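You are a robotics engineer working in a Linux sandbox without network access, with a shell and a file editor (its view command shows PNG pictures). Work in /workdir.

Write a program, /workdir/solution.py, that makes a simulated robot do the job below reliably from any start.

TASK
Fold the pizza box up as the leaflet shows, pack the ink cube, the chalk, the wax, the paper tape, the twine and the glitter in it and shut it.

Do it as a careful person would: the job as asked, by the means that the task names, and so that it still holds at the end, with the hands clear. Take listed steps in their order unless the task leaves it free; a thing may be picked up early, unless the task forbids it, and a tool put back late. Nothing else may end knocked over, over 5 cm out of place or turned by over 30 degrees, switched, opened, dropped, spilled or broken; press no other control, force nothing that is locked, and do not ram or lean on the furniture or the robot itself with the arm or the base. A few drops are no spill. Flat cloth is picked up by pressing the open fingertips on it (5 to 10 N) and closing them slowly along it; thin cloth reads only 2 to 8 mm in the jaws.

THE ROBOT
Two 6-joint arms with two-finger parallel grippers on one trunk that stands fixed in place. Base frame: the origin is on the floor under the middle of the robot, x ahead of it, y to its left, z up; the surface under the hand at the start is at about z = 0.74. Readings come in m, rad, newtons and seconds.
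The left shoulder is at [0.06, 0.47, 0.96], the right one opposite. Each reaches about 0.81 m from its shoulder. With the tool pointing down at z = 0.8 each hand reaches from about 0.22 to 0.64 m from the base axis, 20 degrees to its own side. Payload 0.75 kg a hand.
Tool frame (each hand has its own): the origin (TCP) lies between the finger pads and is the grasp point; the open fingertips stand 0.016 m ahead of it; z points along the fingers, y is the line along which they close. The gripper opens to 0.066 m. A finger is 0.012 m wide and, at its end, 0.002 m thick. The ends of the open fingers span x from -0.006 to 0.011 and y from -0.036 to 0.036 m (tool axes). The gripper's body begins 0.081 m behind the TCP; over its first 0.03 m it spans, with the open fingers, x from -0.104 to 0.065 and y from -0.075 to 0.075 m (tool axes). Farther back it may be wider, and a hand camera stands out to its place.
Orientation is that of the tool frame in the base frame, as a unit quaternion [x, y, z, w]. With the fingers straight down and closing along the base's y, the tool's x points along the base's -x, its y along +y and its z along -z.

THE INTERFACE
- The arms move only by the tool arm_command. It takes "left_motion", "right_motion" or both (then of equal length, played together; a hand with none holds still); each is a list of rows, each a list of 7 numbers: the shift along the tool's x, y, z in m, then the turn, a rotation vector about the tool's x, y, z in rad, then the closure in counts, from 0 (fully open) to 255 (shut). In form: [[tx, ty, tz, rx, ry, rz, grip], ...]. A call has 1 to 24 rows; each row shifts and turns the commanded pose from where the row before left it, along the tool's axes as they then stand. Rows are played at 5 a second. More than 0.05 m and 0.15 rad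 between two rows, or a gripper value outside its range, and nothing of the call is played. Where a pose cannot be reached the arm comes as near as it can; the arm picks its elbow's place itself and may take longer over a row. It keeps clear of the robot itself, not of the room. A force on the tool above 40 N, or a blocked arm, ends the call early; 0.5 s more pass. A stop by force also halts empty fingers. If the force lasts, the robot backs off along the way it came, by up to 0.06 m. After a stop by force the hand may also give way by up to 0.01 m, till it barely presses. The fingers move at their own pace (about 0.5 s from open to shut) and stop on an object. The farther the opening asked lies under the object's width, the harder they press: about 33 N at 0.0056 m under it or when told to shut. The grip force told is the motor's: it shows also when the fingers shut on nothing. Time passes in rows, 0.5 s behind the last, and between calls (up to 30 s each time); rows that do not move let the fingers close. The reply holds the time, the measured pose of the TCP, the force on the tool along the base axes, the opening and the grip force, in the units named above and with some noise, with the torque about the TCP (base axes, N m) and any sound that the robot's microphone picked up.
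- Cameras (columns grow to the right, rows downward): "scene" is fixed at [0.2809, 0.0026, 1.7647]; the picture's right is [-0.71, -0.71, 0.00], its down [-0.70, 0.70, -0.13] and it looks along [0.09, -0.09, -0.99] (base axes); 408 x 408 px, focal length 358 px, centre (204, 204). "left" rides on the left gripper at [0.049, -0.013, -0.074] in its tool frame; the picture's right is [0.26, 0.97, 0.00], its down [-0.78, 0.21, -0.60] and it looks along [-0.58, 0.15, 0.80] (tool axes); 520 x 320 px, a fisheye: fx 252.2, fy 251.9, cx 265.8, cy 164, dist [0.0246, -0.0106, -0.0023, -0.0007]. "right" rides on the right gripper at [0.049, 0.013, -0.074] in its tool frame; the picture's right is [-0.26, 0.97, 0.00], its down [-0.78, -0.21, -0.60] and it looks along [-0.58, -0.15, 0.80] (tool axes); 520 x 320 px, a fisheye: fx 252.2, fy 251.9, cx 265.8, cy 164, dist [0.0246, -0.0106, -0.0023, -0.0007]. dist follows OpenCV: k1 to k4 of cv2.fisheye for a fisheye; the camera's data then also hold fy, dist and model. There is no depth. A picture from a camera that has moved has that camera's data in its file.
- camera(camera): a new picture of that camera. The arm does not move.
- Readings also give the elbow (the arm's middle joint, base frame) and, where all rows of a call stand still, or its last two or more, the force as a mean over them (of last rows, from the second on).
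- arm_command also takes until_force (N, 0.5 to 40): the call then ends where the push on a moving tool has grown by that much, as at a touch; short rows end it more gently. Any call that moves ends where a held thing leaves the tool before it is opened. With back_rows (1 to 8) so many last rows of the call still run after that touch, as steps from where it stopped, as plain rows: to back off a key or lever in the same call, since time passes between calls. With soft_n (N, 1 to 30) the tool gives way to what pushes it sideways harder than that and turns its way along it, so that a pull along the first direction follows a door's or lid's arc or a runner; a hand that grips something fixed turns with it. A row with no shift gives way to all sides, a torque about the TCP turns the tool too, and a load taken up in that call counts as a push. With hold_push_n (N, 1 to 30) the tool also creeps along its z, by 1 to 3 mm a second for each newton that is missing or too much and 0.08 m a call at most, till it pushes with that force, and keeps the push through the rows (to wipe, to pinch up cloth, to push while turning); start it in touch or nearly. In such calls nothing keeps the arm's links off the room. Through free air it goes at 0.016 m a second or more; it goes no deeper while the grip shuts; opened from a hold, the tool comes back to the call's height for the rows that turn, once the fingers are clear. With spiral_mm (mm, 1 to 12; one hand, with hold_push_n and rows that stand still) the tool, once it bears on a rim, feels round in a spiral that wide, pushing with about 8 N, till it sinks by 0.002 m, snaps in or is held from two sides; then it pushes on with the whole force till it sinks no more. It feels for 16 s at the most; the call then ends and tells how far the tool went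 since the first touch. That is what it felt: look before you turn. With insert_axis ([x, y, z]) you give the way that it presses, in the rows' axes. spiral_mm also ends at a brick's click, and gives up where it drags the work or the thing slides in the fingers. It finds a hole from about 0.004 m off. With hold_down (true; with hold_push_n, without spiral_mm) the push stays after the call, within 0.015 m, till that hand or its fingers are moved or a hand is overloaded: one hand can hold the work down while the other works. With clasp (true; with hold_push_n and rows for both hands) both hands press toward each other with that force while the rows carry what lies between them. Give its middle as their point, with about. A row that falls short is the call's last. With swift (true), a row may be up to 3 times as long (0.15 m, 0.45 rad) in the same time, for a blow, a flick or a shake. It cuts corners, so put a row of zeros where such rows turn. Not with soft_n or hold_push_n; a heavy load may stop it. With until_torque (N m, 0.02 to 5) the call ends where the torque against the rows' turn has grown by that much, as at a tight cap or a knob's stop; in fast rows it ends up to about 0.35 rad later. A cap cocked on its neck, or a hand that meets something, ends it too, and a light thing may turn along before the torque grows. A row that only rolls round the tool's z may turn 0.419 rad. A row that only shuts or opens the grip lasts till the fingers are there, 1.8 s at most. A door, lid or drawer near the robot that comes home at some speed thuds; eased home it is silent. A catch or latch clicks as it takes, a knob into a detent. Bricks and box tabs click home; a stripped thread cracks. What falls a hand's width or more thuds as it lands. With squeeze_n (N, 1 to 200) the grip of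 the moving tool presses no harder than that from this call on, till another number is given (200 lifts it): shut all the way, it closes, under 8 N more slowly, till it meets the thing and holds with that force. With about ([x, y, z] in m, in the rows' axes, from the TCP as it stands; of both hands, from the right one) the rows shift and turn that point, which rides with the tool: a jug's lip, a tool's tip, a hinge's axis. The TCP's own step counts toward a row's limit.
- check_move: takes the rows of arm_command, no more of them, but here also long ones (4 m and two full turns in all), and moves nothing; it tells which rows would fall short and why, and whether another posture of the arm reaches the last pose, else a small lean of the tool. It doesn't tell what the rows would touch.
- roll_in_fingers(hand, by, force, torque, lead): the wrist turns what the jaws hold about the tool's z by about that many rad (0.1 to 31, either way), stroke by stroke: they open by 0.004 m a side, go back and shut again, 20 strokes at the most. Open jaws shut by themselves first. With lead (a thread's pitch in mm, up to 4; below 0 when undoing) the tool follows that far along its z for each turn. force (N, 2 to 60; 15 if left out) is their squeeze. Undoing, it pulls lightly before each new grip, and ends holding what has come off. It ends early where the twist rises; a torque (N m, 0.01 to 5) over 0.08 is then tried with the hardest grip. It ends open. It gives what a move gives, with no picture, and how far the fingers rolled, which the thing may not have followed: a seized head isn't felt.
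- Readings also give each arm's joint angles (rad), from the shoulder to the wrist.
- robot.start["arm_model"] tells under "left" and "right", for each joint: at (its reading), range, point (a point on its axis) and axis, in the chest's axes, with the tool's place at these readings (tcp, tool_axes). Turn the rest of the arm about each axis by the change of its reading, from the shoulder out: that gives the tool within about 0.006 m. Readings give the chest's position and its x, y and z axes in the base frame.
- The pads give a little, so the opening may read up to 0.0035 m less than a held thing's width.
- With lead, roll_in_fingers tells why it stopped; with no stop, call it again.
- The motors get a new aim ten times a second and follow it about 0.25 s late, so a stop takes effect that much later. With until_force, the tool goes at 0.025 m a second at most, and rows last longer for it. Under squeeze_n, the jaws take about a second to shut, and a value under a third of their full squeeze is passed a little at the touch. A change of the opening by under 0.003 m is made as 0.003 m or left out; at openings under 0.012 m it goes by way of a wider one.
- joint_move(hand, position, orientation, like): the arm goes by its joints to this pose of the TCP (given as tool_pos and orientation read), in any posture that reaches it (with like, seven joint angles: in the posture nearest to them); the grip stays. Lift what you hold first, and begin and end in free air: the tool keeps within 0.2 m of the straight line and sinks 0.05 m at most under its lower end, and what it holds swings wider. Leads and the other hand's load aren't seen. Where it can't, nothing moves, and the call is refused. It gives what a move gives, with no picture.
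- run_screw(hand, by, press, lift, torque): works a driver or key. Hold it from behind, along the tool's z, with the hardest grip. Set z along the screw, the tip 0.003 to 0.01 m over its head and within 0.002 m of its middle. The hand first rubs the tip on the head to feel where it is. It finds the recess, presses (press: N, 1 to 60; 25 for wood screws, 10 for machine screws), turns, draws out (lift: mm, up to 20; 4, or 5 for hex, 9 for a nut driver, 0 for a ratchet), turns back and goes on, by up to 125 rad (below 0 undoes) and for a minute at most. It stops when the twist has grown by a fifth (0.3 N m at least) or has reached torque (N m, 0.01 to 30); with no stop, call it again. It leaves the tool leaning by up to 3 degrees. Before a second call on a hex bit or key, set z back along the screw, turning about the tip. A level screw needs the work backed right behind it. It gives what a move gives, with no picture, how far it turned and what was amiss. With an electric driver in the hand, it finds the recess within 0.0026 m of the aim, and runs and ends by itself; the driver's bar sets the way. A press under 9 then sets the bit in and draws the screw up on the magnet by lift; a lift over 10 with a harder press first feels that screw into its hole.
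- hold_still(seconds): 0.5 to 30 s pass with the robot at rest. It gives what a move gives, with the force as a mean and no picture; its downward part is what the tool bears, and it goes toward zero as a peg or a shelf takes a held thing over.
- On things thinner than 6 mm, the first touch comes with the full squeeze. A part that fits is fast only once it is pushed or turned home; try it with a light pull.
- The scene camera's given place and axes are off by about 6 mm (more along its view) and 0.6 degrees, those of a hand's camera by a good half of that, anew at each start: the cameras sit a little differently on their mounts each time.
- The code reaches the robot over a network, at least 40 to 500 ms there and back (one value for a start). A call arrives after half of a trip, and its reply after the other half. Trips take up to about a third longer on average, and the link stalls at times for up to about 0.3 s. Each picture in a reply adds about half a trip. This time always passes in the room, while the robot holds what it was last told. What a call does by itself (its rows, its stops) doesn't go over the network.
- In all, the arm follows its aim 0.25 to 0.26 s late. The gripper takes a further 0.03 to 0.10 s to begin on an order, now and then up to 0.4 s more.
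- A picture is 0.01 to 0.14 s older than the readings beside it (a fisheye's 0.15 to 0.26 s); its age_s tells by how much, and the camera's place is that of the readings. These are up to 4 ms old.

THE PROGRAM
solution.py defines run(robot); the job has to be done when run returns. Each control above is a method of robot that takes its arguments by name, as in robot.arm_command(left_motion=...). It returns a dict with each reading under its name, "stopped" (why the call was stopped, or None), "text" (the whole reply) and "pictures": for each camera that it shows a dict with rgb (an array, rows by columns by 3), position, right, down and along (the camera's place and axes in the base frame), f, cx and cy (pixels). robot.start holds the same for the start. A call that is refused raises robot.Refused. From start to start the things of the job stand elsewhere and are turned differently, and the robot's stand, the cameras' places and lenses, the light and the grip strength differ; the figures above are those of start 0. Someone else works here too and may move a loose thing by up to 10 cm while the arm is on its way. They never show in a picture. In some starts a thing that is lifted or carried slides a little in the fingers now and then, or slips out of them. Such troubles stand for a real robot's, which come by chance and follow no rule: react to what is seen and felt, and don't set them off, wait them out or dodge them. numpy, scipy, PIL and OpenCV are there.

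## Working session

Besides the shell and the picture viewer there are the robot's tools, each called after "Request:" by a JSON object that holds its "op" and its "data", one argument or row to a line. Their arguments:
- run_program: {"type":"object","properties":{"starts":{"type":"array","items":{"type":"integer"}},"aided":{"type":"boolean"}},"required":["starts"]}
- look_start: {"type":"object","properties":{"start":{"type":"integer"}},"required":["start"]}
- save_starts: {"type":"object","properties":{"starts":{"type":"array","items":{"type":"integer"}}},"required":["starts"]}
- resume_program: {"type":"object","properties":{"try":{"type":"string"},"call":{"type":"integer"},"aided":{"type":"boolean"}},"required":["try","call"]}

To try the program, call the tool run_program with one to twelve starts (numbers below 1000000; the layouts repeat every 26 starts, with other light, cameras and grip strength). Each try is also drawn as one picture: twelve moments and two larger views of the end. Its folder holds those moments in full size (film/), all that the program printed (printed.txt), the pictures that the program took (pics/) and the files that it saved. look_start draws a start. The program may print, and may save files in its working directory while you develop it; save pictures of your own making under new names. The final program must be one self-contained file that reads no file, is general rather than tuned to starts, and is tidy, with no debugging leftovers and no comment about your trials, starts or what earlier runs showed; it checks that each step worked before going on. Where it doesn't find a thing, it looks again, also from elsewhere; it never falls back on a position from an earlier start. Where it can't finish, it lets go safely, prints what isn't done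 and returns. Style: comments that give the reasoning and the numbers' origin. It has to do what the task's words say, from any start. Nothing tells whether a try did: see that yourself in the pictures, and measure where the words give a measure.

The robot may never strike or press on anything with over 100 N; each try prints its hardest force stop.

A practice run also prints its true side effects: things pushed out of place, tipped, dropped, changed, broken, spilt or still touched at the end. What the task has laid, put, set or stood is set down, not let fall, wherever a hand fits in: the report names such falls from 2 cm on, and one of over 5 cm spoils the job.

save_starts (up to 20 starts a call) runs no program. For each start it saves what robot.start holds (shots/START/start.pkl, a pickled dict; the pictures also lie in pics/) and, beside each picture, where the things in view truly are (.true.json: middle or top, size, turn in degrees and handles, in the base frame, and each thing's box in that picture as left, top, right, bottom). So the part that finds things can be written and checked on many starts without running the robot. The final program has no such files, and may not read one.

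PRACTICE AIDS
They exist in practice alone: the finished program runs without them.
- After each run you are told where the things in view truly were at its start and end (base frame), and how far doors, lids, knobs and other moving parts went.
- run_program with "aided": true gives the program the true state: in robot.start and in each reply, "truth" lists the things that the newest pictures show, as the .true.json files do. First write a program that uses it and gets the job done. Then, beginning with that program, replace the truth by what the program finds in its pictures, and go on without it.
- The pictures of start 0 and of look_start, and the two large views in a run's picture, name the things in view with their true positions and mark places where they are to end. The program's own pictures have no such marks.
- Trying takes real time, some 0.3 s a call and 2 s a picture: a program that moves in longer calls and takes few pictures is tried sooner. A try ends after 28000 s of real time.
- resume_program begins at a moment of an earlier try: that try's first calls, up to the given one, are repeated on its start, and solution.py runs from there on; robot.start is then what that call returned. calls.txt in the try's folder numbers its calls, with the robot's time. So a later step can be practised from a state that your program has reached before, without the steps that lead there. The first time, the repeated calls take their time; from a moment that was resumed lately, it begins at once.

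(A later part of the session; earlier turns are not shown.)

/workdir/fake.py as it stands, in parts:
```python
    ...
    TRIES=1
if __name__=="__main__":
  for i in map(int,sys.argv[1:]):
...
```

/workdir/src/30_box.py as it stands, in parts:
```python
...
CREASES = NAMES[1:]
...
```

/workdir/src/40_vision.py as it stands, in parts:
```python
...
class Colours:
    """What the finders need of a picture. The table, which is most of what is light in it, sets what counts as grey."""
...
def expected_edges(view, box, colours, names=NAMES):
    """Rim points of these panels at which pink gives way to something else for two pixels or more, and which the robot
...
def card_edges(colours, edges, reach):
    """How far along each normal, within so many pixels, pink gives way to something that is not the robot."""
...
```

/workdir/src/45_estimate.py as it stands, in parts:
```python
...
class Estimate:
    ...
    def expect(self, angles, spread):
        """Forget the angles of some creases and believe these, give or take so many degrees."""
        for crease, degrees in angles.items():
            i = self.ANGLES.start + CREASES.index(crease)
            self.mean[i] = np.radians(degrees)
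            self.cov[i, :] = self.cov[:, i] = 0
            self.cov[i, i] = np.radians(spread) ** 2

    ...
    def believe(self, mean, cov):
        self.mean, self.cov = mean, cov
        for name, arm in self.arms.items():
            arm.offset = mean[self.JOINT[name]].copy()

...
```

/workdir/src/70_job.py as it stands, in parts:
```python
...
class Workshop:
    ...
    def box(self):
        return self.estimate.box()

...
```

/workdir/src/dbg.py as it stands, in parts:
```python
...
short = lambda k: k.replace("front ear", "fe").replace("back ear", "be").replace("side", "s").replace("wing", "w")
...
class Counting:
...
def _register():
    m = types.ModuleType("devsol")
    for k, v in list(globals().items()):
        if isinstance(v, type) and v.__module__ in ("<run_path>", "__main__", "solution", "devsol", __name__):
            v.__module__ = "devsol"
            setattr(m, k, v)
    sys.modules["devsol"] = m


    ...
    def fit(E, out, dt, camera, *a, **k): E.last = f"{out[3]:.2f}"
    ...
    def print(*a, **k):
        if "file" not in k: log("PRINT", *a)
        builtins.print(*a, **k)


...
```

```bash
cd /workdir; grep -v "^      " runs/073_start5/log.txt | cut -c1-260 | sed -n 11,100p
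```

```text
[23] look r [] True 0.94 err [ 5.2 -3.2  0.3] 
[26] survey [368. -45.  31.] 0.99 [ 5.2 -3.1  0.3] boards 2 leaflet [[650.0, -315.0], [685.0, 185.0]] ink c:0.79/7 chalk:0.83/6 wax:0.73/6 paper:0.86/7 twine:0.83/6 glitt:0.85/7 4.6s
== [26] t=69 cpu=14 fold the side up on the right
[26] plan side- right 1.15 st=0 sw=0 flip=-1 up= end=144 [368. -45.  31.] [array([20., 28.,  6.])] 0.8s
[28] look l [] True 0.70 err [ 6.3 -3.6  0.1] 
[32] look r [] True 0.97 err [ 6.2 -3.7  0.1] 
[44] lifted 26 s-=10
[45] look r [] True 0.96 err [ 6.8 -3.3  0.1] s-=10/10
[53] look r ['side-'] True 0.92 err [ 6.2 -3.   0. ] s-=82/81
== [53] t=133 cpu=17 fold the side up on the left
[54] slide [368. -42.  31.] by [  0. -15. -32.]
[58] look r [] True 0.87 err [ 7.7 -3.1 -0. ] s-=82/81
[64] look r [] True 0.90 err [ 6.8 -3.  -0.8] s-=81/81
[64] plan side+ left 1.21 st=0 sw=0 flip=1 up= end=144 [368. -59.  -1.] [array([ 0., -8.,  6.])] 11.1s
[67] look r [] True 0.66 err [ 6.6 -2.8 -0.8] s-=81/81
[71] look l [] True 0.98 err [ 6.3 -3.7 -0.8] s-=81/81
   !! call 72 arm_command stopped: stopped in row 15 (right hand): the force on the tool passed its limit at 40 N (the readings are from after the stop); the commanded pose is now the m
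PRINT fold the side up on the left: the move was stopped: stopped in row 15 (right hand): the force on the tool passed its limit at 40 N (the readings are from after the stop); the commanded pose is now the measured one
[72] WITHDRAW 
[83] survey [371. -65.  -2.] 0.99 [ 6.6 -3.4 -0.1] boards 2 leaflet [[649.0, -314.0], [692.0, 186.0]] ink c:0.79/8 chalk:0.84/9 wax:0.74/8 paper:0.87/7 twine:0.83/7 glitt:0.85/6 5.0s
[85] look l ['side+'] True 0.92 err [ 6.5 -3.3 -0.2] 
[85] plan side+ left 1.21 st=0 sw=0 flip=-1 up= end=144 [370. -65.  -2.] [array([ 0., -8.,  6.])] 0.8s
[88] look r [] True 0.64 err [ 6.4 -3.1 -0.2] s-=81/81
[93] look l [] True 0.82 err [ 5.3 -3.1 -0.2] s-=81/81
[103] lifted 22 s+=5 s-=81
[104] look l [] True 0.79 err [ 6.1 -2.7  0.2] s+=5/6 s-=81/81
[111] look l ['side+'] True 0.85 err [ 5.9 -3.1 -0.3] s+=44/44 s-=81/81
PRINT fold the side up on the left: not as it should be yet
[111] WITHDRAW 
[121] survey [376. -74.  -6.] 0.99 [ 6.7 -3.4 -0.2] boards 2 leaflet [[648.0, -316.0], [692.0, 185.0]] ink c:0.81/9 chalk:0.83/9 wax:0.74/8 paper:0.86/7 twine:0.83/7 glitt:0.85/6 5.1s
[123] look l ['side+'] True 0.98 err [ 6.6 -3.5 -0.2] s+=44/44 s-=81/81
[123] slide [376. -75.  -6.] by [ 0. 75.  8.]
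[128] look r [] True 0.83 err [ 6.7 -3.3 -0.2] s-=81/81
[134] look r [] True 0.83 err [ 6.6 -3.6 -0.4] s-=80/81
[134] plan side+ left 1.80 st=0 sw=0 flip=1 up= end=154 [377.   0.   2.] [array([ -0., -28.,   6.])] 10.4s
[136] look r [] True 0.89 err [ 6.  -3.  -0.5] s+=44/44 s-=80/81
[140] look l [] True 0.80 err [ 6.  -2.7 -0.5] s+=44/44 s-=80/81
[148] look l ['side+'] False 0.91 err [ 6.  -2.7 -0.5] s+=91/44 fe+=-40/0 be+=-40/0 s-=80/81
[152] look l ['side+'] True 0.75 err [ 5.9 -4.7 -0.5] s+=91/91 fe+=-40/0 be+=-40/0
== [152] t=410 cpu=55 fold the front ear up on the right
[152] plan front ear- right 0.54 st=0 sw=0 flip=-1 up=70 end=151 [375.  -2.   2.] [array([-0.,  5.,  4.])] 0.5s
[154] look l [] True 0.96 err [ 5.7 -4.  -0.5] s+=91/91 fe+=-40/0 be+=-40/0 s-=80/81
[159] look r [] True 0.76 err [ 6.3 -3.7 -0.5] s+=91/91 fe+=-40/0 be+=-40/0 s-=80/81
[165] look r ['front ear-'] True 0.84 err [ 7.2 -3.4 -0.5] s+=91/91 be+=-40/0 s-=82/82 fe-=86/87
== [165] t=451 cpu=57 fold the back ear up on the right
[166] plan back ear- right 0.54 st=0 sw=0 flip=1 up=70 end=151 [376.  -0.   1.] [array([0., 5., 4.])] 0.5s
[170] look l [] True 0.94 err [ 8.  -3.6 -0.5] s+=91/91 fe+=-40/0 be+=-40/0 s-=82/82 fe-=86/87
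[174] look r [] True 0.80 err [ 7.8 -3.6 -0.5] s+=91/91 be+=-40/0 s-=82/82 fe-=86/87
[180] look r ['back ear-'] True 0.85 err [ 7.7 -2.3 -0.7] s+=91/91 be+=-40/0 s-=82/82 fe-=86/87 be-=86/86
== [180] t=494 cpu=58 fold the front ear up on the left
[181] plan front ear+ left 0.56 st=0 sw=0 flip=1 up=70 end=151 [376.   1.   1.] [array([-0., -5.,  4.])] 0.5s
[185] look r [] True 0.84 err [ 8.6 -2.6 -0.8] s+=91/91 s-=82/82 fe-=86/87 be-=86/86
[190] look l [] True 0.71 err [ 6.5 -2.2 -0.7] s+=91/91 fe+=-39/0 s-=82/82 fe-=86/87 be-=86/85
[196] look l ['front ear+'] True 0.71 err [ 7.6 -2.  -0.1] s+=91/84 fe+=85/86 s-=82/82 fe-=86/87 be-=86/85
== [196] t=545 cpu=60 fold the back ear up on the left
[197] plan back ear+ left 0.57 st=0 sw=0 flip=-1 up=70 end=151 [373.   4.   3.] [array([  0., -35.,   4.])] 0.5s
[201] look r [] True 0.68 err [ 7.5 -0.6 -0.3] s+=91/84 fe+=85/86 s-=82/82 fe-=86/87 be-=86/85
[205] look l [] True 0.70 err [ 7.2 -0.7 -0.2] s+=91/84 be+=-31/0 s-=82/82 fe-=86/87 be-=86/85
[211] look l ['back ear+'] True 0.90 err [ 8.2 -1.1 -0.8] s+=87/87 fe+=85/86 be+=86/86 s-=82/82 fe-=86/87 be-=86/85
== [211] t=589 cpu=62 raise the front wall
[212] slide [372.   5.   3.] by [15.  0. 40.]
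[216] look l [] True 1.00 err [ 8.  -0.6 -0.7] s+=87/88 fe+=85/86 be+=86/86 fe-=86/87 be-=86/85
[222] look l [] True 0.99 err [ 7.4 -1.5 -0.3] s+=86/87 fe+=85/86 be+=86/86 fe-=86/87 be-=86/85
[222] plan front right 0.97 st=-15 sw=0 flip=1 up= end=88 [387.   7.  43.] [array([ 46., -35.,   4.])] 13.4s
[224] look l [] True 0.97 err [ 6.9 -1.3 -0.2] s+=86/88 be+=86/86 s-=82/82 be-=86/85
[229] look r [] True 0.95 err [ 6.4 -1.1 -0.2] fe+=85/86 be+=86/86 s-=82/82 fe-=86/86 be-=86/85
[238] lifted 25 top=6 fe+=85 be+=86 s-=82 fe-=86 be-=86
[239] look r ['front', 'top'] True 0.95 err [ 6.2 -1.7 -0.7] top=6/3 fe+=85/86 be+=86/86 s-=82/82 fe-=86/86 be-=86/85
[249] look r ['front', 'top'] True 0.80 err [ 7.1 -2.7  0.1] front=52/30 top=19/55 be+=86/86 s-=81/82 fe-=86/86 be-=86/85
== [249] t=690 cpu=78 roll the front wall over and lock it
[250] plan front right 0.51 st=-55 sw=-15 flip=-1 up= end=90 [390.  16.  40.] [array([10., 30.,  4.]), array([-43.,  17.,  44.])] 1.4s
[254] look l [] True 0.59 err [ 6.9 -1.6  0.1] front=52/30 top=19/55 s+=81/87 fe+=85/86 be+=86/86 be-=86/85
[258] look r [] True 0.97 err [ 6.9 -1.6  0.1] front=52/31 top=19/54 s+=81/87 fe+=85/86 be+=86/86 fe-=86/86
   !! call 275 heard click, click
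   !! call 275 left hand out of reach, approached as far as the arm can: row 1 (row 1: the arm would meet the robot's body; short by 0.005 m and 0.017 rad)
PRINT roll the front wall over and lock it: the move was stopped: out of reach
[275] WITHDRAW 
[285] survey [389.  25.  39.] 0.94 [ 6.4 -1.8 -0.8] boards 2 leaflet [[647.0, -313.0], [691.0, 186.0]] ink c:0.78/7 chalk:0.84/8 wax:0.73/8 paper:0.86/6 twine:0.83/5 glitt:0.85/5 4.9s
[287] look r ['front', 'top', 'inner'] True 0.92 err [ 6.5 -1.9 -0.8] front=89/83 top=79/31 inner=100/61 s+=88/87 fe+=90/86 s-=88/82 fe-=90/86 be-=86/85
[287] plan front right 0.50 st=-55 sw=-15 flip=-1 up= end=90 [389.  25.  39.] [array([10., 30.,  4.]), array([-43.,  17.,  44.])] 1.3s
[290] look l [] True 0.81 err [ 7.5 -2.4 -0.8] front=89/86 top=79/33 inner=100/60 s+=88/88 fe+=90/86 be+=86/86 be-=86/85
[294] look r [] True 0.63 err [ 7.4 -2.5 -0.8] front=89/86 top=79/33 inner=100/61 s+=88/88 fe+=90/86 be+=86/86 be-=86/85
   !! call 311 left hand out of reach, approached as far as the arm can: row 1 (row 1: the arm would meet the robot's body; short by 0.006 m and 0.017 rad)
PRINT roll the front wall over and lock it: the move was stopped: out of reach
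[311] WITHDRAW 
[321] survey [390.  30.  39.] 0.97 [ 6.7 -1.3 -0.2] boards 2 leaflet [[648.0, -315.0], [692.0, 186.0]] ink c:0.79/8 chalk:0.83/9 wax:0.74/9 paper:0.86/7 twine:0.83/6 glitt:0.86/5 4.9s
[323] look r ['front', 'top', 'inner'] True 0.91 err [ 6.8 -1.2 -0.2] front=89/82 top=78/81 inner=101/11 s+=88/88 fe+=90/86 be+=86/86 s-=88/82 be-=86/85
[323] plan front right 0.51 st=-55 sw=-15 flip=-1 up= end=90 [390.  30.  39.] [array([10., 30.,  4.]), array([-43.,  17.,  44.])] 1.4s
[326] look l [] True 0.91 err [ 7.  -1.5 -0.2] front=89/83 top=78/82 inner=101/12 s+=88/88 fe+=90/86 be+=86/86 be-=86/85
[330] look r [] True 0.60 err [ 7.  -1.5 -0.2] front=89/83 top=78/82 inner=101/11 s+=88/88 fe+=90/86 be+=86/86 be-=86/85
```

```bash
cd /workdir; awk '/\[338\] look/{f=1} f' runs/073_start3/log.txt | cut -c1-250 | head -70
```

```text
[338] look l [] True 0.77 err [-0.9 -0.9  0.2] front=54/54 top=47/25 inner=16/4 s+=77/80 be+=84/83 s-=78/77 fe-=85/85
      [339] roll_front l [-108.   47.   90.] lag [ 7. -3. 26.] F [ 2. -2.  4.] o 0 | front=54 top=47 inner=16 fe+=86 be+=84 s-=78 fe-=85 [-0.9 -0.9  0.2]
      [340] roll_front l [-63.  49.  97.] lag [10. -1. 27.] F [  9. -13.  -5.] o 0 r [  9. -30.   2.] lag [-1. -0. -2.] F [ 6.  6. 16.] o 0 | front=54 top=47 inner=16 s+=77 fe+=86 s-=78 fe-=85 [-0.9 -0.9  0.2]
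      [341] roll_front l [-60.  48.  76.] lag [ 8. -2. 22.] F [ 0. -3.  5.] o 45 r [  8. -30.   2.] lag [-1. -0. -2.] F [10.  8. 17.] o 0 | front=54 top=49 inner=17 s+=77 fe+=86 s-=78 fe-=85 [-0.9  0.1  0.2]
      [342] roll_front l [-59.  48.  69.] lag [ 4. -2. 21.] F [-6.  9.  4.] o 45 r [  8. -30.   2.] lag [-1. -1. -2.] F [ 6.  6. 17.] o 0 | front=54 top=57 inner=18 s+=77 fe+=86 s-=78 fe-=85 [-0.9  0.1  0.2]
      [343] roll_front l [-57.  48.  63.] lag [ 4. -2. 21.] F [-4.  6.  6.] o 45 r [  8. -31.   2.] lag [-1. -1. -2.] F [ 9.  8. 15.] o 0 | front=54 top=69 inner=21 s+=77 fe+=86 s-=78 fe-=85 [-0.9  0.1  0.2]
      [344] roll_front l [-55.  48.  57.] lag [ 4. -2. 22.] F [-6. 10.  9.] o 44 r [  8. -31.   2.] lag [-1. -1. -2.] F [ 6.  6. 18.] o 0 | front=51 top=82 inner=24 s+=77 fe+=89 s-=78 fe-=88 [0.1 0.1 0.2]
      [345] roll_front l [-54.  48.  56.] lag [ 5. -2. 26.] F [-5. 11. 14.] o 41 r [  9. -31.   2.] lag [-1. -1. -2.] F [ 4.  6. 19.] o 0 | front=54 top=82 inner=24 s+=78 fe+=94 s-=78 fe-=92 [0.1 0.1 0.2]
      [346] roll_front l [-57.  48.  52.] lag [ 3. -2. 25.] F [-6. 12. 10.] o 38 r [  8. -31.   2.] lag [-1. -1. -2.] F [ 4.  6. 18.] o 0 | front=51 top=83 inner=24 s+=78 fe+=90 s-=79 fe-=88 [0.1 0.1 0.2]
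      [347] roll_front l [-55.  48.  50.] lag [ 6. -2. 25.] F [-7. 13.  6.] o 29 r [  8. -31.   2.] lag [-1. -1. -2.] F [ 6.  6. 18.] o 0 | front=58 top=82 inner=24 s+=79 fe+=100 s-=79 fe-=98 [0.1 0.1 0.2]
      [348] roll_front l [-51.  46.  52.] lag [15. -4. 32.] F [-1.  2.  7.] o 13 r [  8. -31.   2.] lag [-1. -1. -2.] F [ 4.  6. 18.] o 0 | front=64 top=76 inner=24 s+=78 fe+=96 s-=79 fe-=94 [0.1 0.1 0.2]
      [349] let_go r [ 16. -58.  55.] lag [-0. -0. -2.] F [ 6.  6. -6.] o 0 | front=64 top=76 inner=24 s+=78 fe+=96 s-=79 fe-=94 [0.1 0.1 0.2]
      [352] travel r [-49. -11.  63.] lag [-2. -0.  1.] F [-2. -6.  5.] o 0 | front=64 top=77 inner=24 s+=79 fe+=96 be+=84 s-=79 fe-=94 [0.1 0.1 0.2]
      [353] latch r [-48.  -5.  51.] lag [-1.  6.  9.] F [-2. -5. 12.] o 0 | front=64 top=74 inner=28 s+=79 fe+=97 be+=84 s-=80 fe-=94 [ 0.1  0.1 -0.8]
      [354] latch r [-43.  -8.  44.] lag [3. 3. 1.] F [ 3.  4. 10.] o 0 | front=80 top=72 inner=31 s+=85 fe+=118 be+=84 s-=85 fe-=115 [ 6.1 -0.9 -2.8]
      [355] latch r [-41. -12.  38.] lag [ 5. -1. -4.] F [ 3.  3. 13.] o 0 | front=88 top=72 inner=30 s+=93 fe+=131 be+=84 s-=92 fe-=128 [11.1  1.1 -2.8]
      [356] latch r [-41. -12.  37.] lag [ 5. -1. -5.] F [ 3.  6. 20.] o 0 | front=88 top=72 inner=31 s+=93 fe+=131 be+=84 s-=92 fe-=128 [11.1  1.1 -2.8]
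      [357] latch r [-41. -13.  37.] lag [ 5. -2. -5.] F [ 5.  5. 21.] o 0 | front=88 top=71 inner=32 s+=93 fe+=130 be+=84 s-=92 fe-=128 [11.1  1.1 -2.8]
      [358] latch r [-42. -13.  37.] lag [ 5. -2. -5.] F [ 5.  8. 26.] o 0 | front=88 top=71 inner=33 s+=93 fe+=129 be+=84 s-=92 fe-=128 [11.1  1.1 -2.8]
      [359] latch r [-42. -13.  37.] lag [ 5. -2. -5.] F [ 6.  9. 29.] o 0 | front=88 top=70 inner=34 s+=93 fe+=128 be+=84 s-=92 fe-=128 [11.1  1.1 -2.8]
      [360] latch r [-42. -13.  36.] lag [ 5. -2. -6.] F [ 5.  7. 30.] o 0 | front=89 top=64 inner=41 s+=93 fe+=128 be+=84 s-=93 fe-=127 [11.1  1.1 -2.8]
      [361] latch r [-42. -13.  36.] lag [ 5. -2. -6.] F [ 8.  9. 31.] o 0 | front=90 top=63 inner=44 s+=93 fe+=127 be+=84 s-=93 fe-=127 [12.1  1.1 -2.8]
      [362] latch l [-55.  43.  47.] lag [11. -7. 28.] F [ 4. -3.  3.] o 20 | front=90 top=62 inner=46 s+=93 fe+=126 be+=84 s-=93 fe-=126 [12.1  2.1 -2.8]
      [363] latch r [-42. -14.  35.] lag [ 5. -3. -7.] F [ 7.  9. 31.] o 0 | front=90 top=59 inner=48 s+=93 fe+=124 be+=84 s-=93 fe-=124 [12.1  2.1 -2.8]
      [364] latch r [-45. -16.  61.] lag [  2.  -5. -11.] F [  6.  11. -18.] o 0 | front=84 top=69 inner=35 s+=86 fe+=107 be+=84 s-=86 fe-=105 [15.1 12.1 -4.8]
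      [365] roll_front l [-58.  46. 107.] lag [ 7. -4. 28.] F [-1.  0. -7.] o 66 | front=75 top=65 inner=33 s+=80 fe+=92 be+=84 s-=81 fe-=90 [14.1  0.1 -3.8]
[366] look l ['front', 'top', 'inner'] False 0.38 err [14.1  0.1 -3.8] front=75/50 top=65/40 inner=33/20 s+=80/90 fe+=92/90 s-=81/90 fe-=90/90 be-=85/86
      [370] travel r [-84. -33.  95.] lag [-1. -0.  0.] F [0. 1. 4.] o 66 | front=54 top=48 inner=23 back=2 be+=84 s-=78 fe-=85 be-=85 [ 15.1 -34.9  73.2]
[371] look r ['front', 'top', 'inner'] False 0.00 err [ 15.1 -34.9  73.2] front=54/50 top=48/40 inner=23/20 back=2/0 be+=84/83 s-=78/90 fe-=85/90 be-=85/86
[373] look r ['front', 'top', 'inner'] False 0.00 err [ 15.1 -34.9  73.2] front=54/50 top=48/40 inner=23/20 back=2/0 be+=84/83 s-=78/90 fe-=85/90 be-=85/86
[376] look r ['front', 'top', 'inner'] False 0.00 err [ 15.1 -34.9  73.2] front=54/50 top=48/40 inner=23/20 back=2/0 be+=84/83 s-=78/90 fe-=85/90 be-=85/86
PRINT roll the front wall over and lock it: the front is not to be made out
[376] WITHDRAW 
[378] watch: MOVED [344. -38. -85.] [-13.3  -3.3   7.8]
PRINT roll the front wall over and lock it: the box is not to be seen
[379] WITHDRAW 
[380] watch: MOVED [355. -38. -93.] [-1.8 -3.1  0.1]
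[381] survey [355. -38. -93.] 0.76 [-1.6 -2.9  0. ] boards 2 leaflet [[636.0, -246.0], [721.0, 235.0]] ink c:0.66/2 chalk:0.73/2 wax:0.39/5 paper:0.59/3 twine:0.80/2 glitt:0.80/3 5.9s
[383] look l ['front', 'top', 'inner'] True 0.54 err [-1.7 -2.6  0. ] front=54/55 top=48/13 inner=23/2 s+=77/83 fe+=86/90 s-=78/90 fe-=85/90 be-=85/86
[383] slide [355. -38. -93.] by [75. 30. 40.]
      [385] travel r [ -2. -88.  75.] lag [-2. -2. -0.] F [ -4. -10.   2.] o 66 | front=54 top=48 inner=23 back=2 fe+=86 s-=78 fe-=85 be-=85 [-1.7 -2.6  0. ]
[387] look r [] True 0.51 err [-1.7 -2.5  0. ] front=54/55 top=48/13 inner=23/2 back=2/0 fe+=86/90 s-=78/90 fe-=85/90 be-=85/86
      [388] slide r [ -0. -88.  25.] lag [-0. -2. -0.] F [-0. -1.  4.] o 48 | front=54 top=48 inner=23 back=2 fe+=86 s-=78 fe-=85 be-=85 [-1.7 -2.5  0. ]
      [389] slide r [  1. -88.  23.] lag [ 1. -1. -2.] F [ 0. -0.  4.] o 2 | front=54 top=47 inner=23 back=2 fe+=86 s-=90 fe-=87 be-=85 [ 0.3 -2.5  0. ]
      [390] slide r [21.  8. 26.] lag [-1.  1.  0.] F [ -8. -11.   1.] o 2 | front=54 top=47 inner=23 fe+=86 s-=88 fe-=86 be-=85 [-76.7 -34.5 -40. ]
      [391] slide r [ -0. -84.  25.] lag [-0.  2. -0.] F [-3. -4.  1.] o 30 | front=54 top=47 inner=23 fe+=86 s-=78 fe-=85 be-=85 [-1.7 -4.6  0. ]
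      [392] slide r [  0. -87.  75.] lag [ 0. -1. -1.] F [ 0.  2. -8.] o 66 | front=54 top=47 inner=23 fe+=86 s-=78 fe-=85 be-=85 [-1.7 -4.6  0. ]
[393] look r [] False 0.39 err [-1.7 -4.6  0. ] front=54/55 top=47/13 inner=23/2 fe+=86/90 s-=78/90 fe-=85/90 be-=85/86
[393] plan front left 0.40 st=55 sw=15 flip=1 up= end=90 [430.  -8. -53.] [array([35., 30.,  6.]), array([-46., -11.,  45.])] 6.8s
      [394] travel r [67.  2. 48.] lag [ 2. -2. -3.] F [-3. -2.  4.] o 0 | s+=77 be+=84 s-=78 be-=85 [-1.7 -4.6  0. ]
[395] look r [] True 0.62 err [-2.8 -8.5  0.1] s+=77/83 be+=84/83 s-=78/87 be-=85/86
      [396] hold r [33. 29.  2.] lag [-2. -1. -5.] F [ 2.  2. 26.] o 0 | front=54 inner=23 s+=77 fe+=86 be+=84 s-=78 be-=85 [-2.8 -8.5  0.1]
      [397] travel l [-115.   47.  122.] lag [ 6. -3. 24.] F [-10.   9.   1.] o 0 | top=47 inner=23 s+=77 fe+=86 be+=84 s-=78 be-=85 [-2.8 -8.5  0.1]
[399] look l [] True 0.68 err [-1.2 -6.2 -0.3] front=54/55 top=47/13 inner=23/1 s+=77/81 fe+=86/94 be+=84/83 s-=78/86 be-=85/86
      [400] roll_front l [-115.   49.   82.] lag [ 7. -1. 24.] F [ 2. -2.  4.] o 0 | front=54 top=47 inner=23 s+=77 fe+=86 be+=84 s-=78 be-=85 [-1.2 -6.2 -0.3]
      [401] roll_front l [-68.  51.  97.] lag [ 8.  1. 26.] F [ 13. -12.  -3.] o 0 r [33. 27.  3.] lag [-2. -1. -5.] F [14. 12. 18.] o 0 | front=54 top=47 inner=23 s+=77 fe+=86 be+=84 s-=78 be-=85 [-1.2 -6.2 -0.3]
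      [402] roll_front l [-61.  49.  75.] lag [ 7. -1. 22.] F [ 12. -10.  -5.] o 44 r [33. 27.  3.] lag [-2. -2. -5.] F [12. 10. 18.] o 0 | front=54 top=47 inner=23 s+=77 fe+=86 be+=84 s-=78 be-=85 [-1.2 -6.2 -0.3]
      [403] roll_front l [-58.  50.  68.] lag [ 5.  0. 20.] F [-10.   8.   5.] o 44 r [34. 26.  3.] lag [-2. -2. -5.] F [ 7.  6. 19.] o 0 | front=53 top=56 inner=26 s+=77 fe+=86 be+=84 s-=78 be-=85 [-0.2 -6.2 -0.3]
      [404] roll_front l [-56.  50.  62.] lag [ 5. -0. 20.] F [-9.  7.  6.] o 46 r [34. 26.  3.] lag [-2. -2. -5.] F [ 7.  8. 18.] o 0 | front=51 top=68 inner=30 s+=77 fe+=86 be+=84 s-=78 be-=85 [-0.2 -5.2 -0.3]
      [405] roll_front l [-55.  49.  57.] lag [ 4. -1. 22.] F [-4.  4.  9.] o 43 r [34. 26.  3.] lag [-2. -3. -5.] F [ 0.  5. 19.] o 0 | front=51 top=75 inner=34 s+=77 fe+=90 be+=84 s-=78 be-=85 [-0.2 -5.2 -0.3]
      [406] roll_front l [-55.  49.  55.] lag [ 4. -1. 26.] F [-8.  6. 13.] o 39 r [34. 25.  3.] lag [-2. -3. -5.] F [-0.  3. 21.] o 0 | front=52 top=76 inner=33 s+=78 fe+=94 be+=84 s-=79 be-=85 [-0.2 -5.2 -0.3]
      [407] roll_front l [-56.  49.  52.] lag [ 4. -1. 25.] F [-9.  9. 10.] o 36 r [34. 25.  2.] lag [-1. -3. -5.] F [-1.  3. 20.] o 0 | front=52 top=76 inner=33 s+=78 fe+=93 be+=84 s-=79 be-=85 [-0.2 -5.2 -0.3]
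      [408] roll_front l [-56.  49.  50.] lag [ 5. -1. 25.] F [-11.  10.   5.] o 30 r [34. 25.  3.] lag [-1. -3. -5.] F [ 5.  5. 22.] o 0 | front=54 top=76 inner=33 s+=78 fe+=96 be+=84 s-=79 be-=85 [-0.2 -5.2 -0.3]
      [409] roll_front l [-54.  49.  51.] lag [12. -1. 31.] F [ 0. -0.  6.] o 12 r [34. 25.  3.] lag [-2. -3. -5.] F [ 5.  7. 21.] o 0 | front=62 top=70 inner=33 s+=78 fe+=92 be+=84 s-=79 be-=85 [-0.2 -5.2 -0.3]
      [410] let_go r [68.  3. 49.] lag [ 2.  1. -2.] F [11.  8. -7.] o 0 | front=62 top=70 inner=33 s+=78 fe+=93 be+=84 s-=79 be-=85 [-0.2 -5.2 -0.3]
      [412] travel r [-48. -12.  65.] lag [-2. -1. -0.] F [ -3. -10.   5.] o 0 | front=62 top=70 inner=33 s+=78 fe+=93 be+=84 s-=79 fe-=91 be-=85 [-0.2 -5.2 -0.3]
      [413] latch r [-50.  -9.  49.] lag [-3.  2.  4.] F [ -4. -11.   8.] o 0 | front=62 top=70 inner=33 s+=78 fe+=93 be+=84 s-=79 fe-=91 be-=85 [-0.2 -5.2 -0.3]
      [414] latch r [-42.  -9.  41.] lag [ 5.  2. -4.] F [1. 1. 9.] o 0 | front=77 top=65 inner=41 s+=84 fe+=114 be+=84 s-=84 fe-=110 be-=85 [ 1.8 -8.2 -1.3]
      [415] latch r [-37.  -9.  37.] lag [10.  2. -8.] F [ 0. -2. 17.] o 0 | front=84 top=73 inner=32 s+=90 fe+=126 be+=84 s-=89 fe-=122 be-=85 [ 1.8 -8.2 -1.3]
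      [416] latch r [-35.  -9.  35.] lag [ 12.   2. -10.] F [ 1. -2. 26.] o 0 | front=86 top=78 inner=24 s+=92 fe+=130 be+=84 s-=92 fe-=126 be-=85 [ 1.8 -8.2 -0.3]
```

```bash
cd /workdir; awk '/\[64\] plan/{f=1} f' runs/073_start5/log.txt | cut -c1-250 | head -62
```

```text
[64] plan side+ left 1.21 st=0 sw=0 flip=1 up= end=144 [368. -59.  -1.] [array([ 0., -8.,  6.])] 11.1s
      [66] travel r [ -1. -49.  51.] lag [-1. -1. -0.] F [ 1. -0.  4.] o 0 | s-=81 [ 6.8 -3.  -0.8]
[67] look r [] True 0.66 err [ 6.6 -2.8 -0.8] s-=81/81
      [68] hold r [ 0. -8.  7.] lag [0. 0. 0.] F [-6. -9. 37.] o 0 | s-=81 [ 5.6 -2.8 -0.8]
      [69] travel l [ 0. 94. 43.] lag [ 0. -3. -0.] F [-7.  9.  2.] o 66 | s-=81 [ 5.6 -3.8 -0.8]
[71] look l [] True 0.98 err [ 6.3 -3.7 -0.8] s-=81/81
   !! call 72 arm_command stopped: stopped in row 15 (right hand): the force on the tool passed its limit at 40 N (the readings are from after the stop); the commanded pose is now the m
PRINT fold the side up on the left: the move was stopped: stopped in row 15 (right hand): the force on the tool passed its limit at 40 N (the readings are from after the stop); the commanded pose is now the measured one
[72] WITHDRAW 
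      [73] withdraw l [ 5. 89.  5.] lag [ 0.  0. -0.] F [-0.  0. -0.] o 66 | s-=81 [4.3 3.3 1.2]
      [74] withdraw l [ 4. 93. 67.] lag [-1.  2. -3.] F [ 2. -3. -7.] o 66 | s-=81 [4.3 3.3 1.2]
      [75] withdraw r [ 1. -9.  8.] lag [-0.  0. -0.] F [-0.  0. -1.] o 0 | s-=81 [4.3 3.3 1.2]
      [76] withdraw r [  0. -23.  64.] lag [-1. -0. -3.] F [ 6.  5. -8.] o 0 | s-=81 [4.3 3.3 1.2]
[83] survey [371. -65.  -2.] 0.99 [ 6.6 -3.4 -0.1] boards 2 leaflet [[649.0, -314.0], [692.0, 186.0]] ink c:0.79/8 chalk:0.84/9 wax:0.74/8 paper:0.87/7 twine:0.83/7 glitt:0.85/6 5.0s
      [84] travel l [-22. 120.  95.] lag [-1. -1.  1.] F [-5.  7.  2.] o 66 |  [ 6.6 -3.4 -0.1]
[85] look l ['side+'] True 0.92 err [ 6.5 -3.3 -0.2] 
[85] plan side+ left 1.21 st=0 sw=0 flip=-1 up= end=144 [370. -65.  -2.] [array([ 0., -8.,  6.])] 0.8s
      [87] travel r [ -0. -49.  52.] lag [-0. -0.  1.] F [-5. -4.  3.] o 0 | s-=81 [ 6.5 -3.3 -0.2]
[88] look r [] True 0.64 err [ 6.4 -3.1 -0.2] s-=81/81
      [89] hold r [ 1. -8.  7.] lag [0. 0. 1.] F [-5. -7. 39.] o 0 | s-=81 [ 6.4 -3.1 -0.2]
      [91] travel l [ 1. 94. 45.] lag [ 1. -3.  2.] F [-7.  9.  4.] o 66 | s-=81 [ 5.4 -3.1 -0.2]
[93] look l [] True 0.82 err [ 5.3 -3.1 -0.2] s-=81/81
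      [94] catch_edge l [ 6. 89.  5.] lag [ 6. -3. -0.] F [ 0. 17. -5.] o 66 r [ 3. -9.  8.] lag [ 3. -1.  1.] F [ -6. -14.  25.] o 0 | s-=81 [ 3.3 -0.1  1.8]
      [95] lift_edge l [ 8. 87.  8.] lag [ 8. -5.  0.] F [ -1.  16. -10.] o 66 r [  3. -10.   7.] lag [ 3. -1.  1.] F [ -4. -12.  22.] o 0 | s+=5 s-=81 [2.3 2.9 1.8]
      [96] lift_edge l [ 9. 86.  9.] lag [ 9. -6. -1.] F [ -0.  15. -10.] o 66 r [  3. -10.   7.] lag [ 3. -1.  1.] F [ -4. -11.  23.] o 0 | s+=7 s-=81 [2.3 2.9 1.8]
      [97] lift_edge l [ 9. 86. 10.] lag [ 9. -5. -3.] F [  4.  10. -11.] o 66 r [  4. -10.   7.] lag [ 3. -1.  1.] F [ -2. -12.  22.] o 0 | s+=8 s-=81 [2.3 2.9 1.8]
      [98] lift_edge l [ 9. 86. 14.] lag [ 9. -6. -1.] F [  2.  13. -11.] o 66 r [  4. -10.   7.] lag [ 3. -1.  1.] F [ -2. -12.  22.] o 0 | s+=15 s-=81 [2.3 3.9 2.8]
      [99] lift_edge l [ 9. 85. 15.] lag [ 9. -5. -3.] F [  3.  13. -10.] o 66 r [  4. -10.   7.] lag [ 3. -1.  1.] F [ -3. -13.  22.] o 0 | s+=16 s-=81 [2.3 3.9 2.8]
      [100] lift_edge l [ 9. 85. 17.] lag [ 9. -5. -3.] F [ 2. 11. -9.] o 66 r [  4. -10.   7.] lag [ 3. -1.  1.] F [ -1. -10.  20.] o 0 | s+=19 s-=81 [2.3 3.9 2.8]
      [101] lift_edge l [ 9. 84. 20.] lag [ 9. -5. -3.] F [ 1. 14. -7.] o 66 r [  4. -10.   7.] lag [ 3. -1.  1.] F [ -1. -10.  21.] o 0 | s+=24 s-=81 [2.3 3.9 2.8]
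      [102] lift_edge l [-0. 95. 11.] lag [-0. -1. -0.] F [  9. -12.  -8.] o 66 r [  4. -10.   7.] lag [ 3. -1.  1.] F [ 1.  2. 24.] o 0 | s+=5 s-=81 [2.3 3.9 2.8]
      [103] lift_edge l [ 1. 98. 44.] lag [1. 1. 1.] F [ 0. -1. -6.] o 66 | s+=5 s-=81 [2.3 3.9 2.8]
[103] lifted 22 s+=5 s-=81
[104] look l [] True 0.79 err [ 6.1 -2.7  0.2] s+=5/6 s-=81/81
      [106] bend_flap l [-7. 48. 28.] lag [ -7. -10.  -1.] F [-9. 14.  1.] o 24 r [ 1. -5.  7.] lag [ 5. -3.  1.] F [ 0. -4. 23.] o 0 | s+=44 s-=81 [ 4.1 -0.7  1.2]
      [107] bend_flap l [-7. 47. 27.] lag [-7. -9. -1.] F [-2.  4.  4.] o 24 r [ 1. -5.  7.] lag [ 5. -3.  1.] F [ 0. -4. 25.] o 0 | s+=44 s-=81 [ 4.1 -0.7  1.2]
      [109] bend_flap l [ 1. 87. 73.] lag [1. 0. 3.] F [ 2. -2. -6.] o 32 r [ 1. -5.  7.] lag [ 5. -3.  1.] F [ 4.  3. 25.] o 0 | s+=44 s-=81 [ 4.1 -0.7  1.2]
      [110] bend_flap l [ 2. 87. 74.] lag [ 2. -0.  4.] F [ 6. -7. -5.] o 66 | s+=44 s-=81 [ 4.1 -0.7  1.2]
[111] look l ['side+'] True 0.85 err [ 5.9 -3.1 -0.3] s+=44/44 s-=81/81
PRINT fold the side up on the left: not as it should be yet
[111] WITHDRAW 
      [112] withdraw l [-1. 88. 79.] lag [ 2. -1.  5.] F [ 2. -2. -5.] o 66 | s+=44 s-=81 [ 5.9 -3.1 -0.3]
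      [114] withdraw r [-1. -4.  8.] lag [-1. -1.  1.] F [ 2.  3. -7.] o 0 | s+=44 s-=81 [ 6.9 -3.1 -0.3]
      [115] withdraw r [ -1. -16.  67.] lag [-1.  0. -0.] F [ 7.  6. -8.] o 0 | s+=44 s-=81 [ 6.9 -3.1 -0.3]
[121] survey [376. -74.  -6.] 0.99 [ 6.7 -3.4 -0.2] boards 2 leaflet [[648.0, -316.0], [692.0, 185.0]] ink c:0.81/9 chalk:0.83/9 wax:0.74/8 paper:0.86/7 twine:0.83/7 glitt:0.85/6 5.1s
      [122] travel l [-23. 117.  96.] lag [-0. -3.  1.] F [-6.  8.  1.] o 66 | s+=44 s-=81 [ 6.7 -3.4 -0.2]
[123] look l ['side+'] True 0.98 err [ 6.6 -3.5 -0.2] s+=44/44 s-=81/81
[123] slide [376. -75.  -6.] by [ 0. 75.  8.]
      [126] travel r [  1. -89.  76.] lag [1. 1. 1.] F [-5. -5.  3.] o 66 | s-=81 [ 6.6 -3.5 -0.2]
[128] look r [] True 0.83 err [ 6.7 -3.3 -0.2] s-=81/81
      [129] slide r [ -1. -90.  26.] lag [-1.  0.  1.] F [2. 1. 4.] o 30 | s-=81 [ 6.7 -3.3 -0.2]
      [130] slide r [ -1. -90.  25.] lag [-1.  1. -0.] F [ 0. -1.  3.] o 2 | s-=80 [ 6.7 -4.3 -0.2]
      [131] slide r [  5. -14.  26.] lag [0. 1. 0.] F [-6. -9.  3.] o 2 | s-=80 [  5.7 -79.3  -8.2]
      [132] slide r [  0. -90.  26.] lag [-0.  1.  1.] F [-7. -7.  2.] o 30 | s-=80 [ 5.6 -3.5 -0.2]
      [133] slide r [  1. -88.  74.] lag [ 1.  2. -1.] F [ 2.  1. -7.] o 66 | s-=80 [ 5.6 -3.5 -0.2]
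[134] look r [] True 0.83 err [ 6.6 -3.6 -0.4] s-=80/81
[134] plan side+ left 1.80 st=0 sw=0 flip=1 up= end=154 [377.   0.   2.] [array([ -0., -28.,   6.])] 10.4s
      [135] travel r [  1. -68.  50.] lag [ 1.  1. -1.] F [2. 1. 3.] o 0 | s+=44 s-=80 [ 6.6 -3.6 -0.4]
[136] look r [] True 0.89 err [ 6.  -3.  -0.5] s+=44/44 s-=80/81
      [137] hold r [  1. -26.   7.] lag [1. 2. 0.] F [ 2.  1. 31.] o 0 | s+=44 s-=80 [ 6.  -3.  -0.5]
      [138] travel l [-2. 85. 63.] lag [-2. -3.  0.] F [-5.  6.  2.] o 62 | s+=44 s-=80 [ 6.  -3.  -0.5]
[140] look l [] True 0.80 err [ 6.  -2.7 -0.5] s+=44/44 s-=80/81
```

```bash
cd /workdir; cat > vt.py <<'EOF'
from lay import *
def load(run,n):
    cam,pic,known,truth,mean,cov=pickle.load(open(f'runs/{run}/cam{n:04d}.pkl','rb'))
    k=int(run.split('start')[1])
    at=sorted(glob.glob(f'runs/{run}/at*.pkl'))[0]
    _register(); job=pickle.load(open(at,'rb'))[1]
    E=job.estimate; E.believe(mean.copy(),cov.copy())
    return E,cam,pic,known,truth
def with_truth(E,known,spread=1):
    E.expect({k:v for k,v in known.items() if k in CREASES},spread)
if __name__=="__main__":
    ims=[]
    for a in sys.argv[2:]:
        run,n=a.split(':'); E,cam,pic,known,truth=load(run,int(n))
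        with_truth(E,known); C=Colours(pic)
        mean,cov,view,share=E.fit(cam,pic,C,30)
        e=expected_edges(view,E.box(mean),C); sh,f=card_edges(C,e,3)
        im=cv2.resize(pic["rgb"][...,::-1],None,fx=1.5,fy=1.5,interpolation=cv2.INTER_CUBIC)
        for u,ok in zip(e.uv,f): cv2.circle(im,tuple(np.round((u+.5)*1.5-.5).astype(int)),1,(0,200,0) if ok else (255,0,0),-1)
        im=im[::-1,::-1].copy(); cv2.putText(im,a+" %.2f"%share,(3,14),0,0.5,(0,0,255),1); ims.append(im)
        print(a,share,{short(k):(round(known.get(k,0)),round(v)) for k,v in E.box(mean).angles.items() if abs(v)>2 or abs(known.get(k,0))>2})
    while len(ims)%2: ims.append(ims[0]*0)
    cv2.imwrite(sys.argv[1],np.vstack([np.hstack(ims[i:i+2]) for i in range(0,len(ims),2)]))
EOF
python3 vt.py v/a.png 073_start0:217 073_start0:183 073_start3:244 073_start3:195 073_start5:249 073_start0:228
```

```text
Traceback (most recent call last):
  File "/workdir/vt.py", line 14, in <module>
    run,n=a.split(':'); E,cam,pic,known,truth=load(run,int(n))
                                              ~~~~^^^^^^^^^^^^
  File "/workdir/vt.py", line 6, in load
    _register(); job=pickle.load(open(at,'rb'))[1]
    ^^^^^^^^^
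NameError: name '_register' is not defined
```

View /workdir/v/a.png

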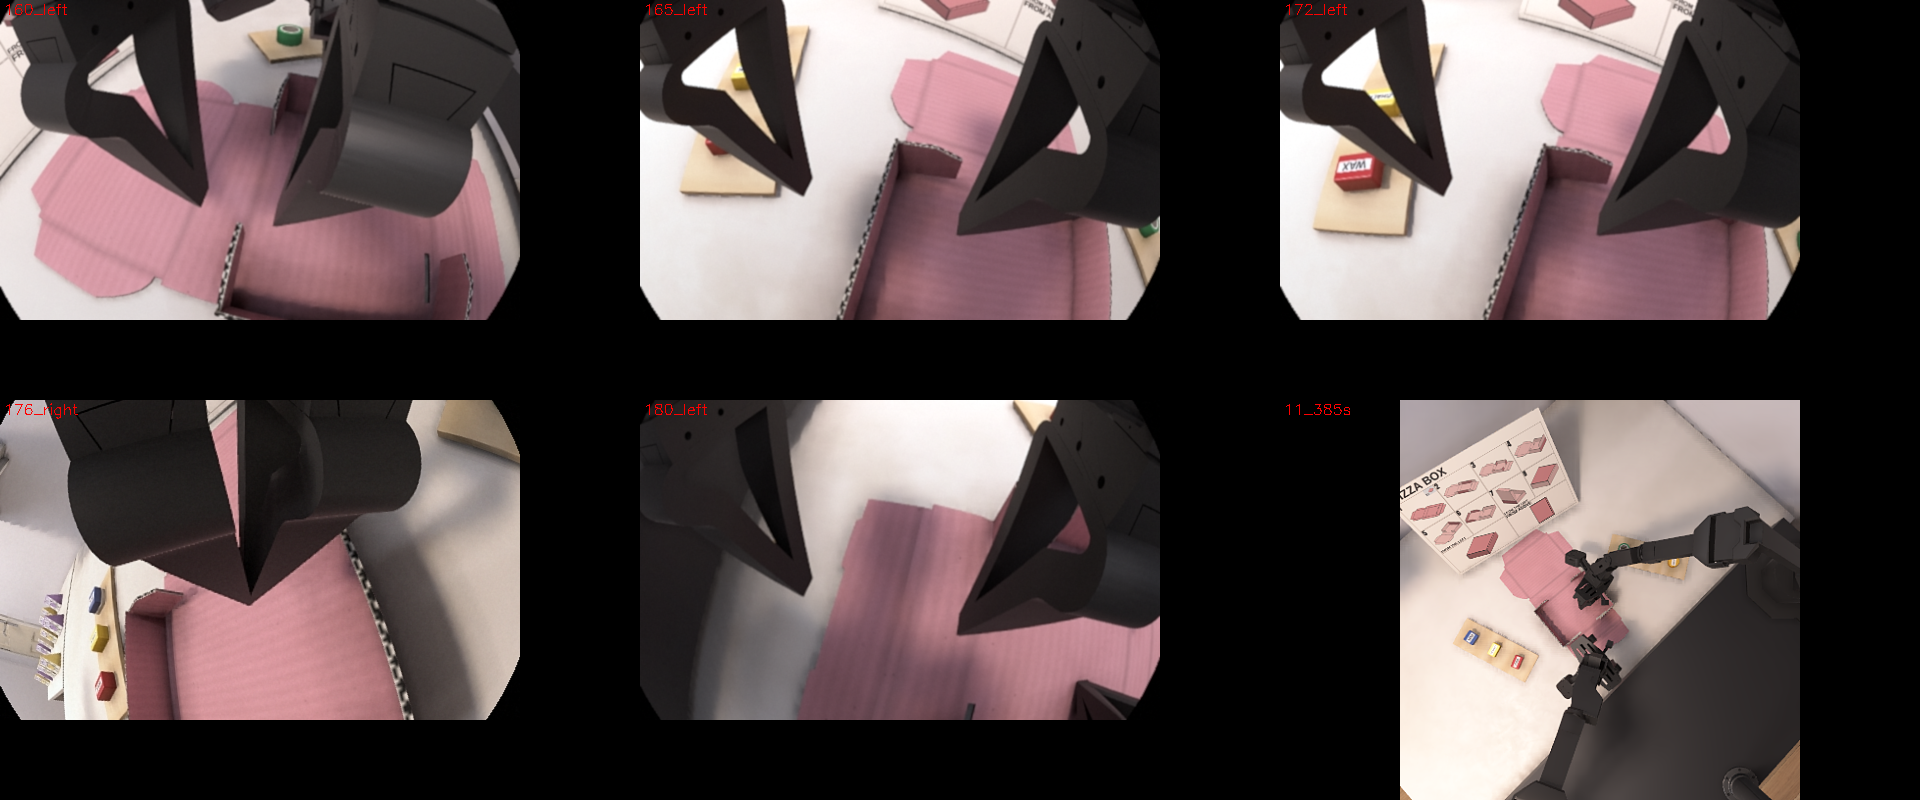

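```bash
cd /workdir; sed -i 's/_register/register/g' src/dbg.py; python3 vt.py v/a.png 073_start0:217 073_start0:183 073_start3:244 073_start3:195 073_start5:249 073_start0:228
```

```text
Traceback (most recent call last):
  File "/workdir/vt.py", line 14, in <module>
    run,n=a.split(':'); E,cam,pic,known,truth=load(run,int(n))
                                              ~~~~^^^^^^^^^^^^
  File "/workdir/vt.py", line 6, in load
    _register(); job=pickle.load(open(at,'rb'))[1]
    ^^^^^^^^^
NameError: name '_register' is not defined. Did you mean: 'register'?
```

```bash
cd /workdir; sed -i 's/_register/register/g' vt.py; sed -i 's/("<run_path>", "__main__", "solution", "devsol", __name__)/("<run_path>", "__main__", "solution", "devsol", "lay", "builtins", __name__)/' src/dbg.py; python3 vt.py v/a.png 073_start0:217 073_start0:183 073_start3:244 073_start3:195 073_start5:249 073_start0:228
```

```text
073_start0:217 0.9782608695652174 {'front': (89, 89), 'top': (89, 89), 'inner': (90, 90), 's+': (89, 89), 'fe+': (90, 90), 'be+': (85, 85), 's-': (89, 89), 'fe-': (90, 90), 'be-': (85, 85)}
073_start0:183 0.9262295081967213 {'front': (50, 50), 'top': (21, 21), 'inner': (4, 4), 's+': (80, 80), 'fe+': (86, 85), 'be+': (85, 85), 's-': (80, 80), 'fe-': (85, 85), 'be-': (85, 85)}
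073_start3:244 0.8395061728395061 {'front': (48, 48), 'top': (25, 25), 's+': (62, 63), 'fe+': (86, 86), 'be+': (84, 84), 's-': (76, 76), 'fe-': (85, 85), 'be-': (85, 85)}
073_start3:195 0.7954545454545454 {'top': (4, 4), 's+': (61, 61), 'fe+': (86, 86), 'be+': (84, 84), 's-': (77, 77), 'fe-': (84, 84), 'be-': (85, 85)}
073_start5:249 0.9170506912442397 {'front': (52, 52), 'top': (19, 19), 's+': (86, 84), 'fe+': (85, 85), 'be+': (86, 86), 's-': (81, 80), 'fe-': (86, 86), 'be-': (86, 86)}
073_start0:228 0.8994708994708994 {'front': (89, 89), 'top': (89, 89), 'inner': (90, 90), 's+': (89, 90), 'fe+': (90, 90), 'be+': (85, 85), 's-': (89, 89), 'fe-': (90, 90), 'be-': (85, 85)}
```

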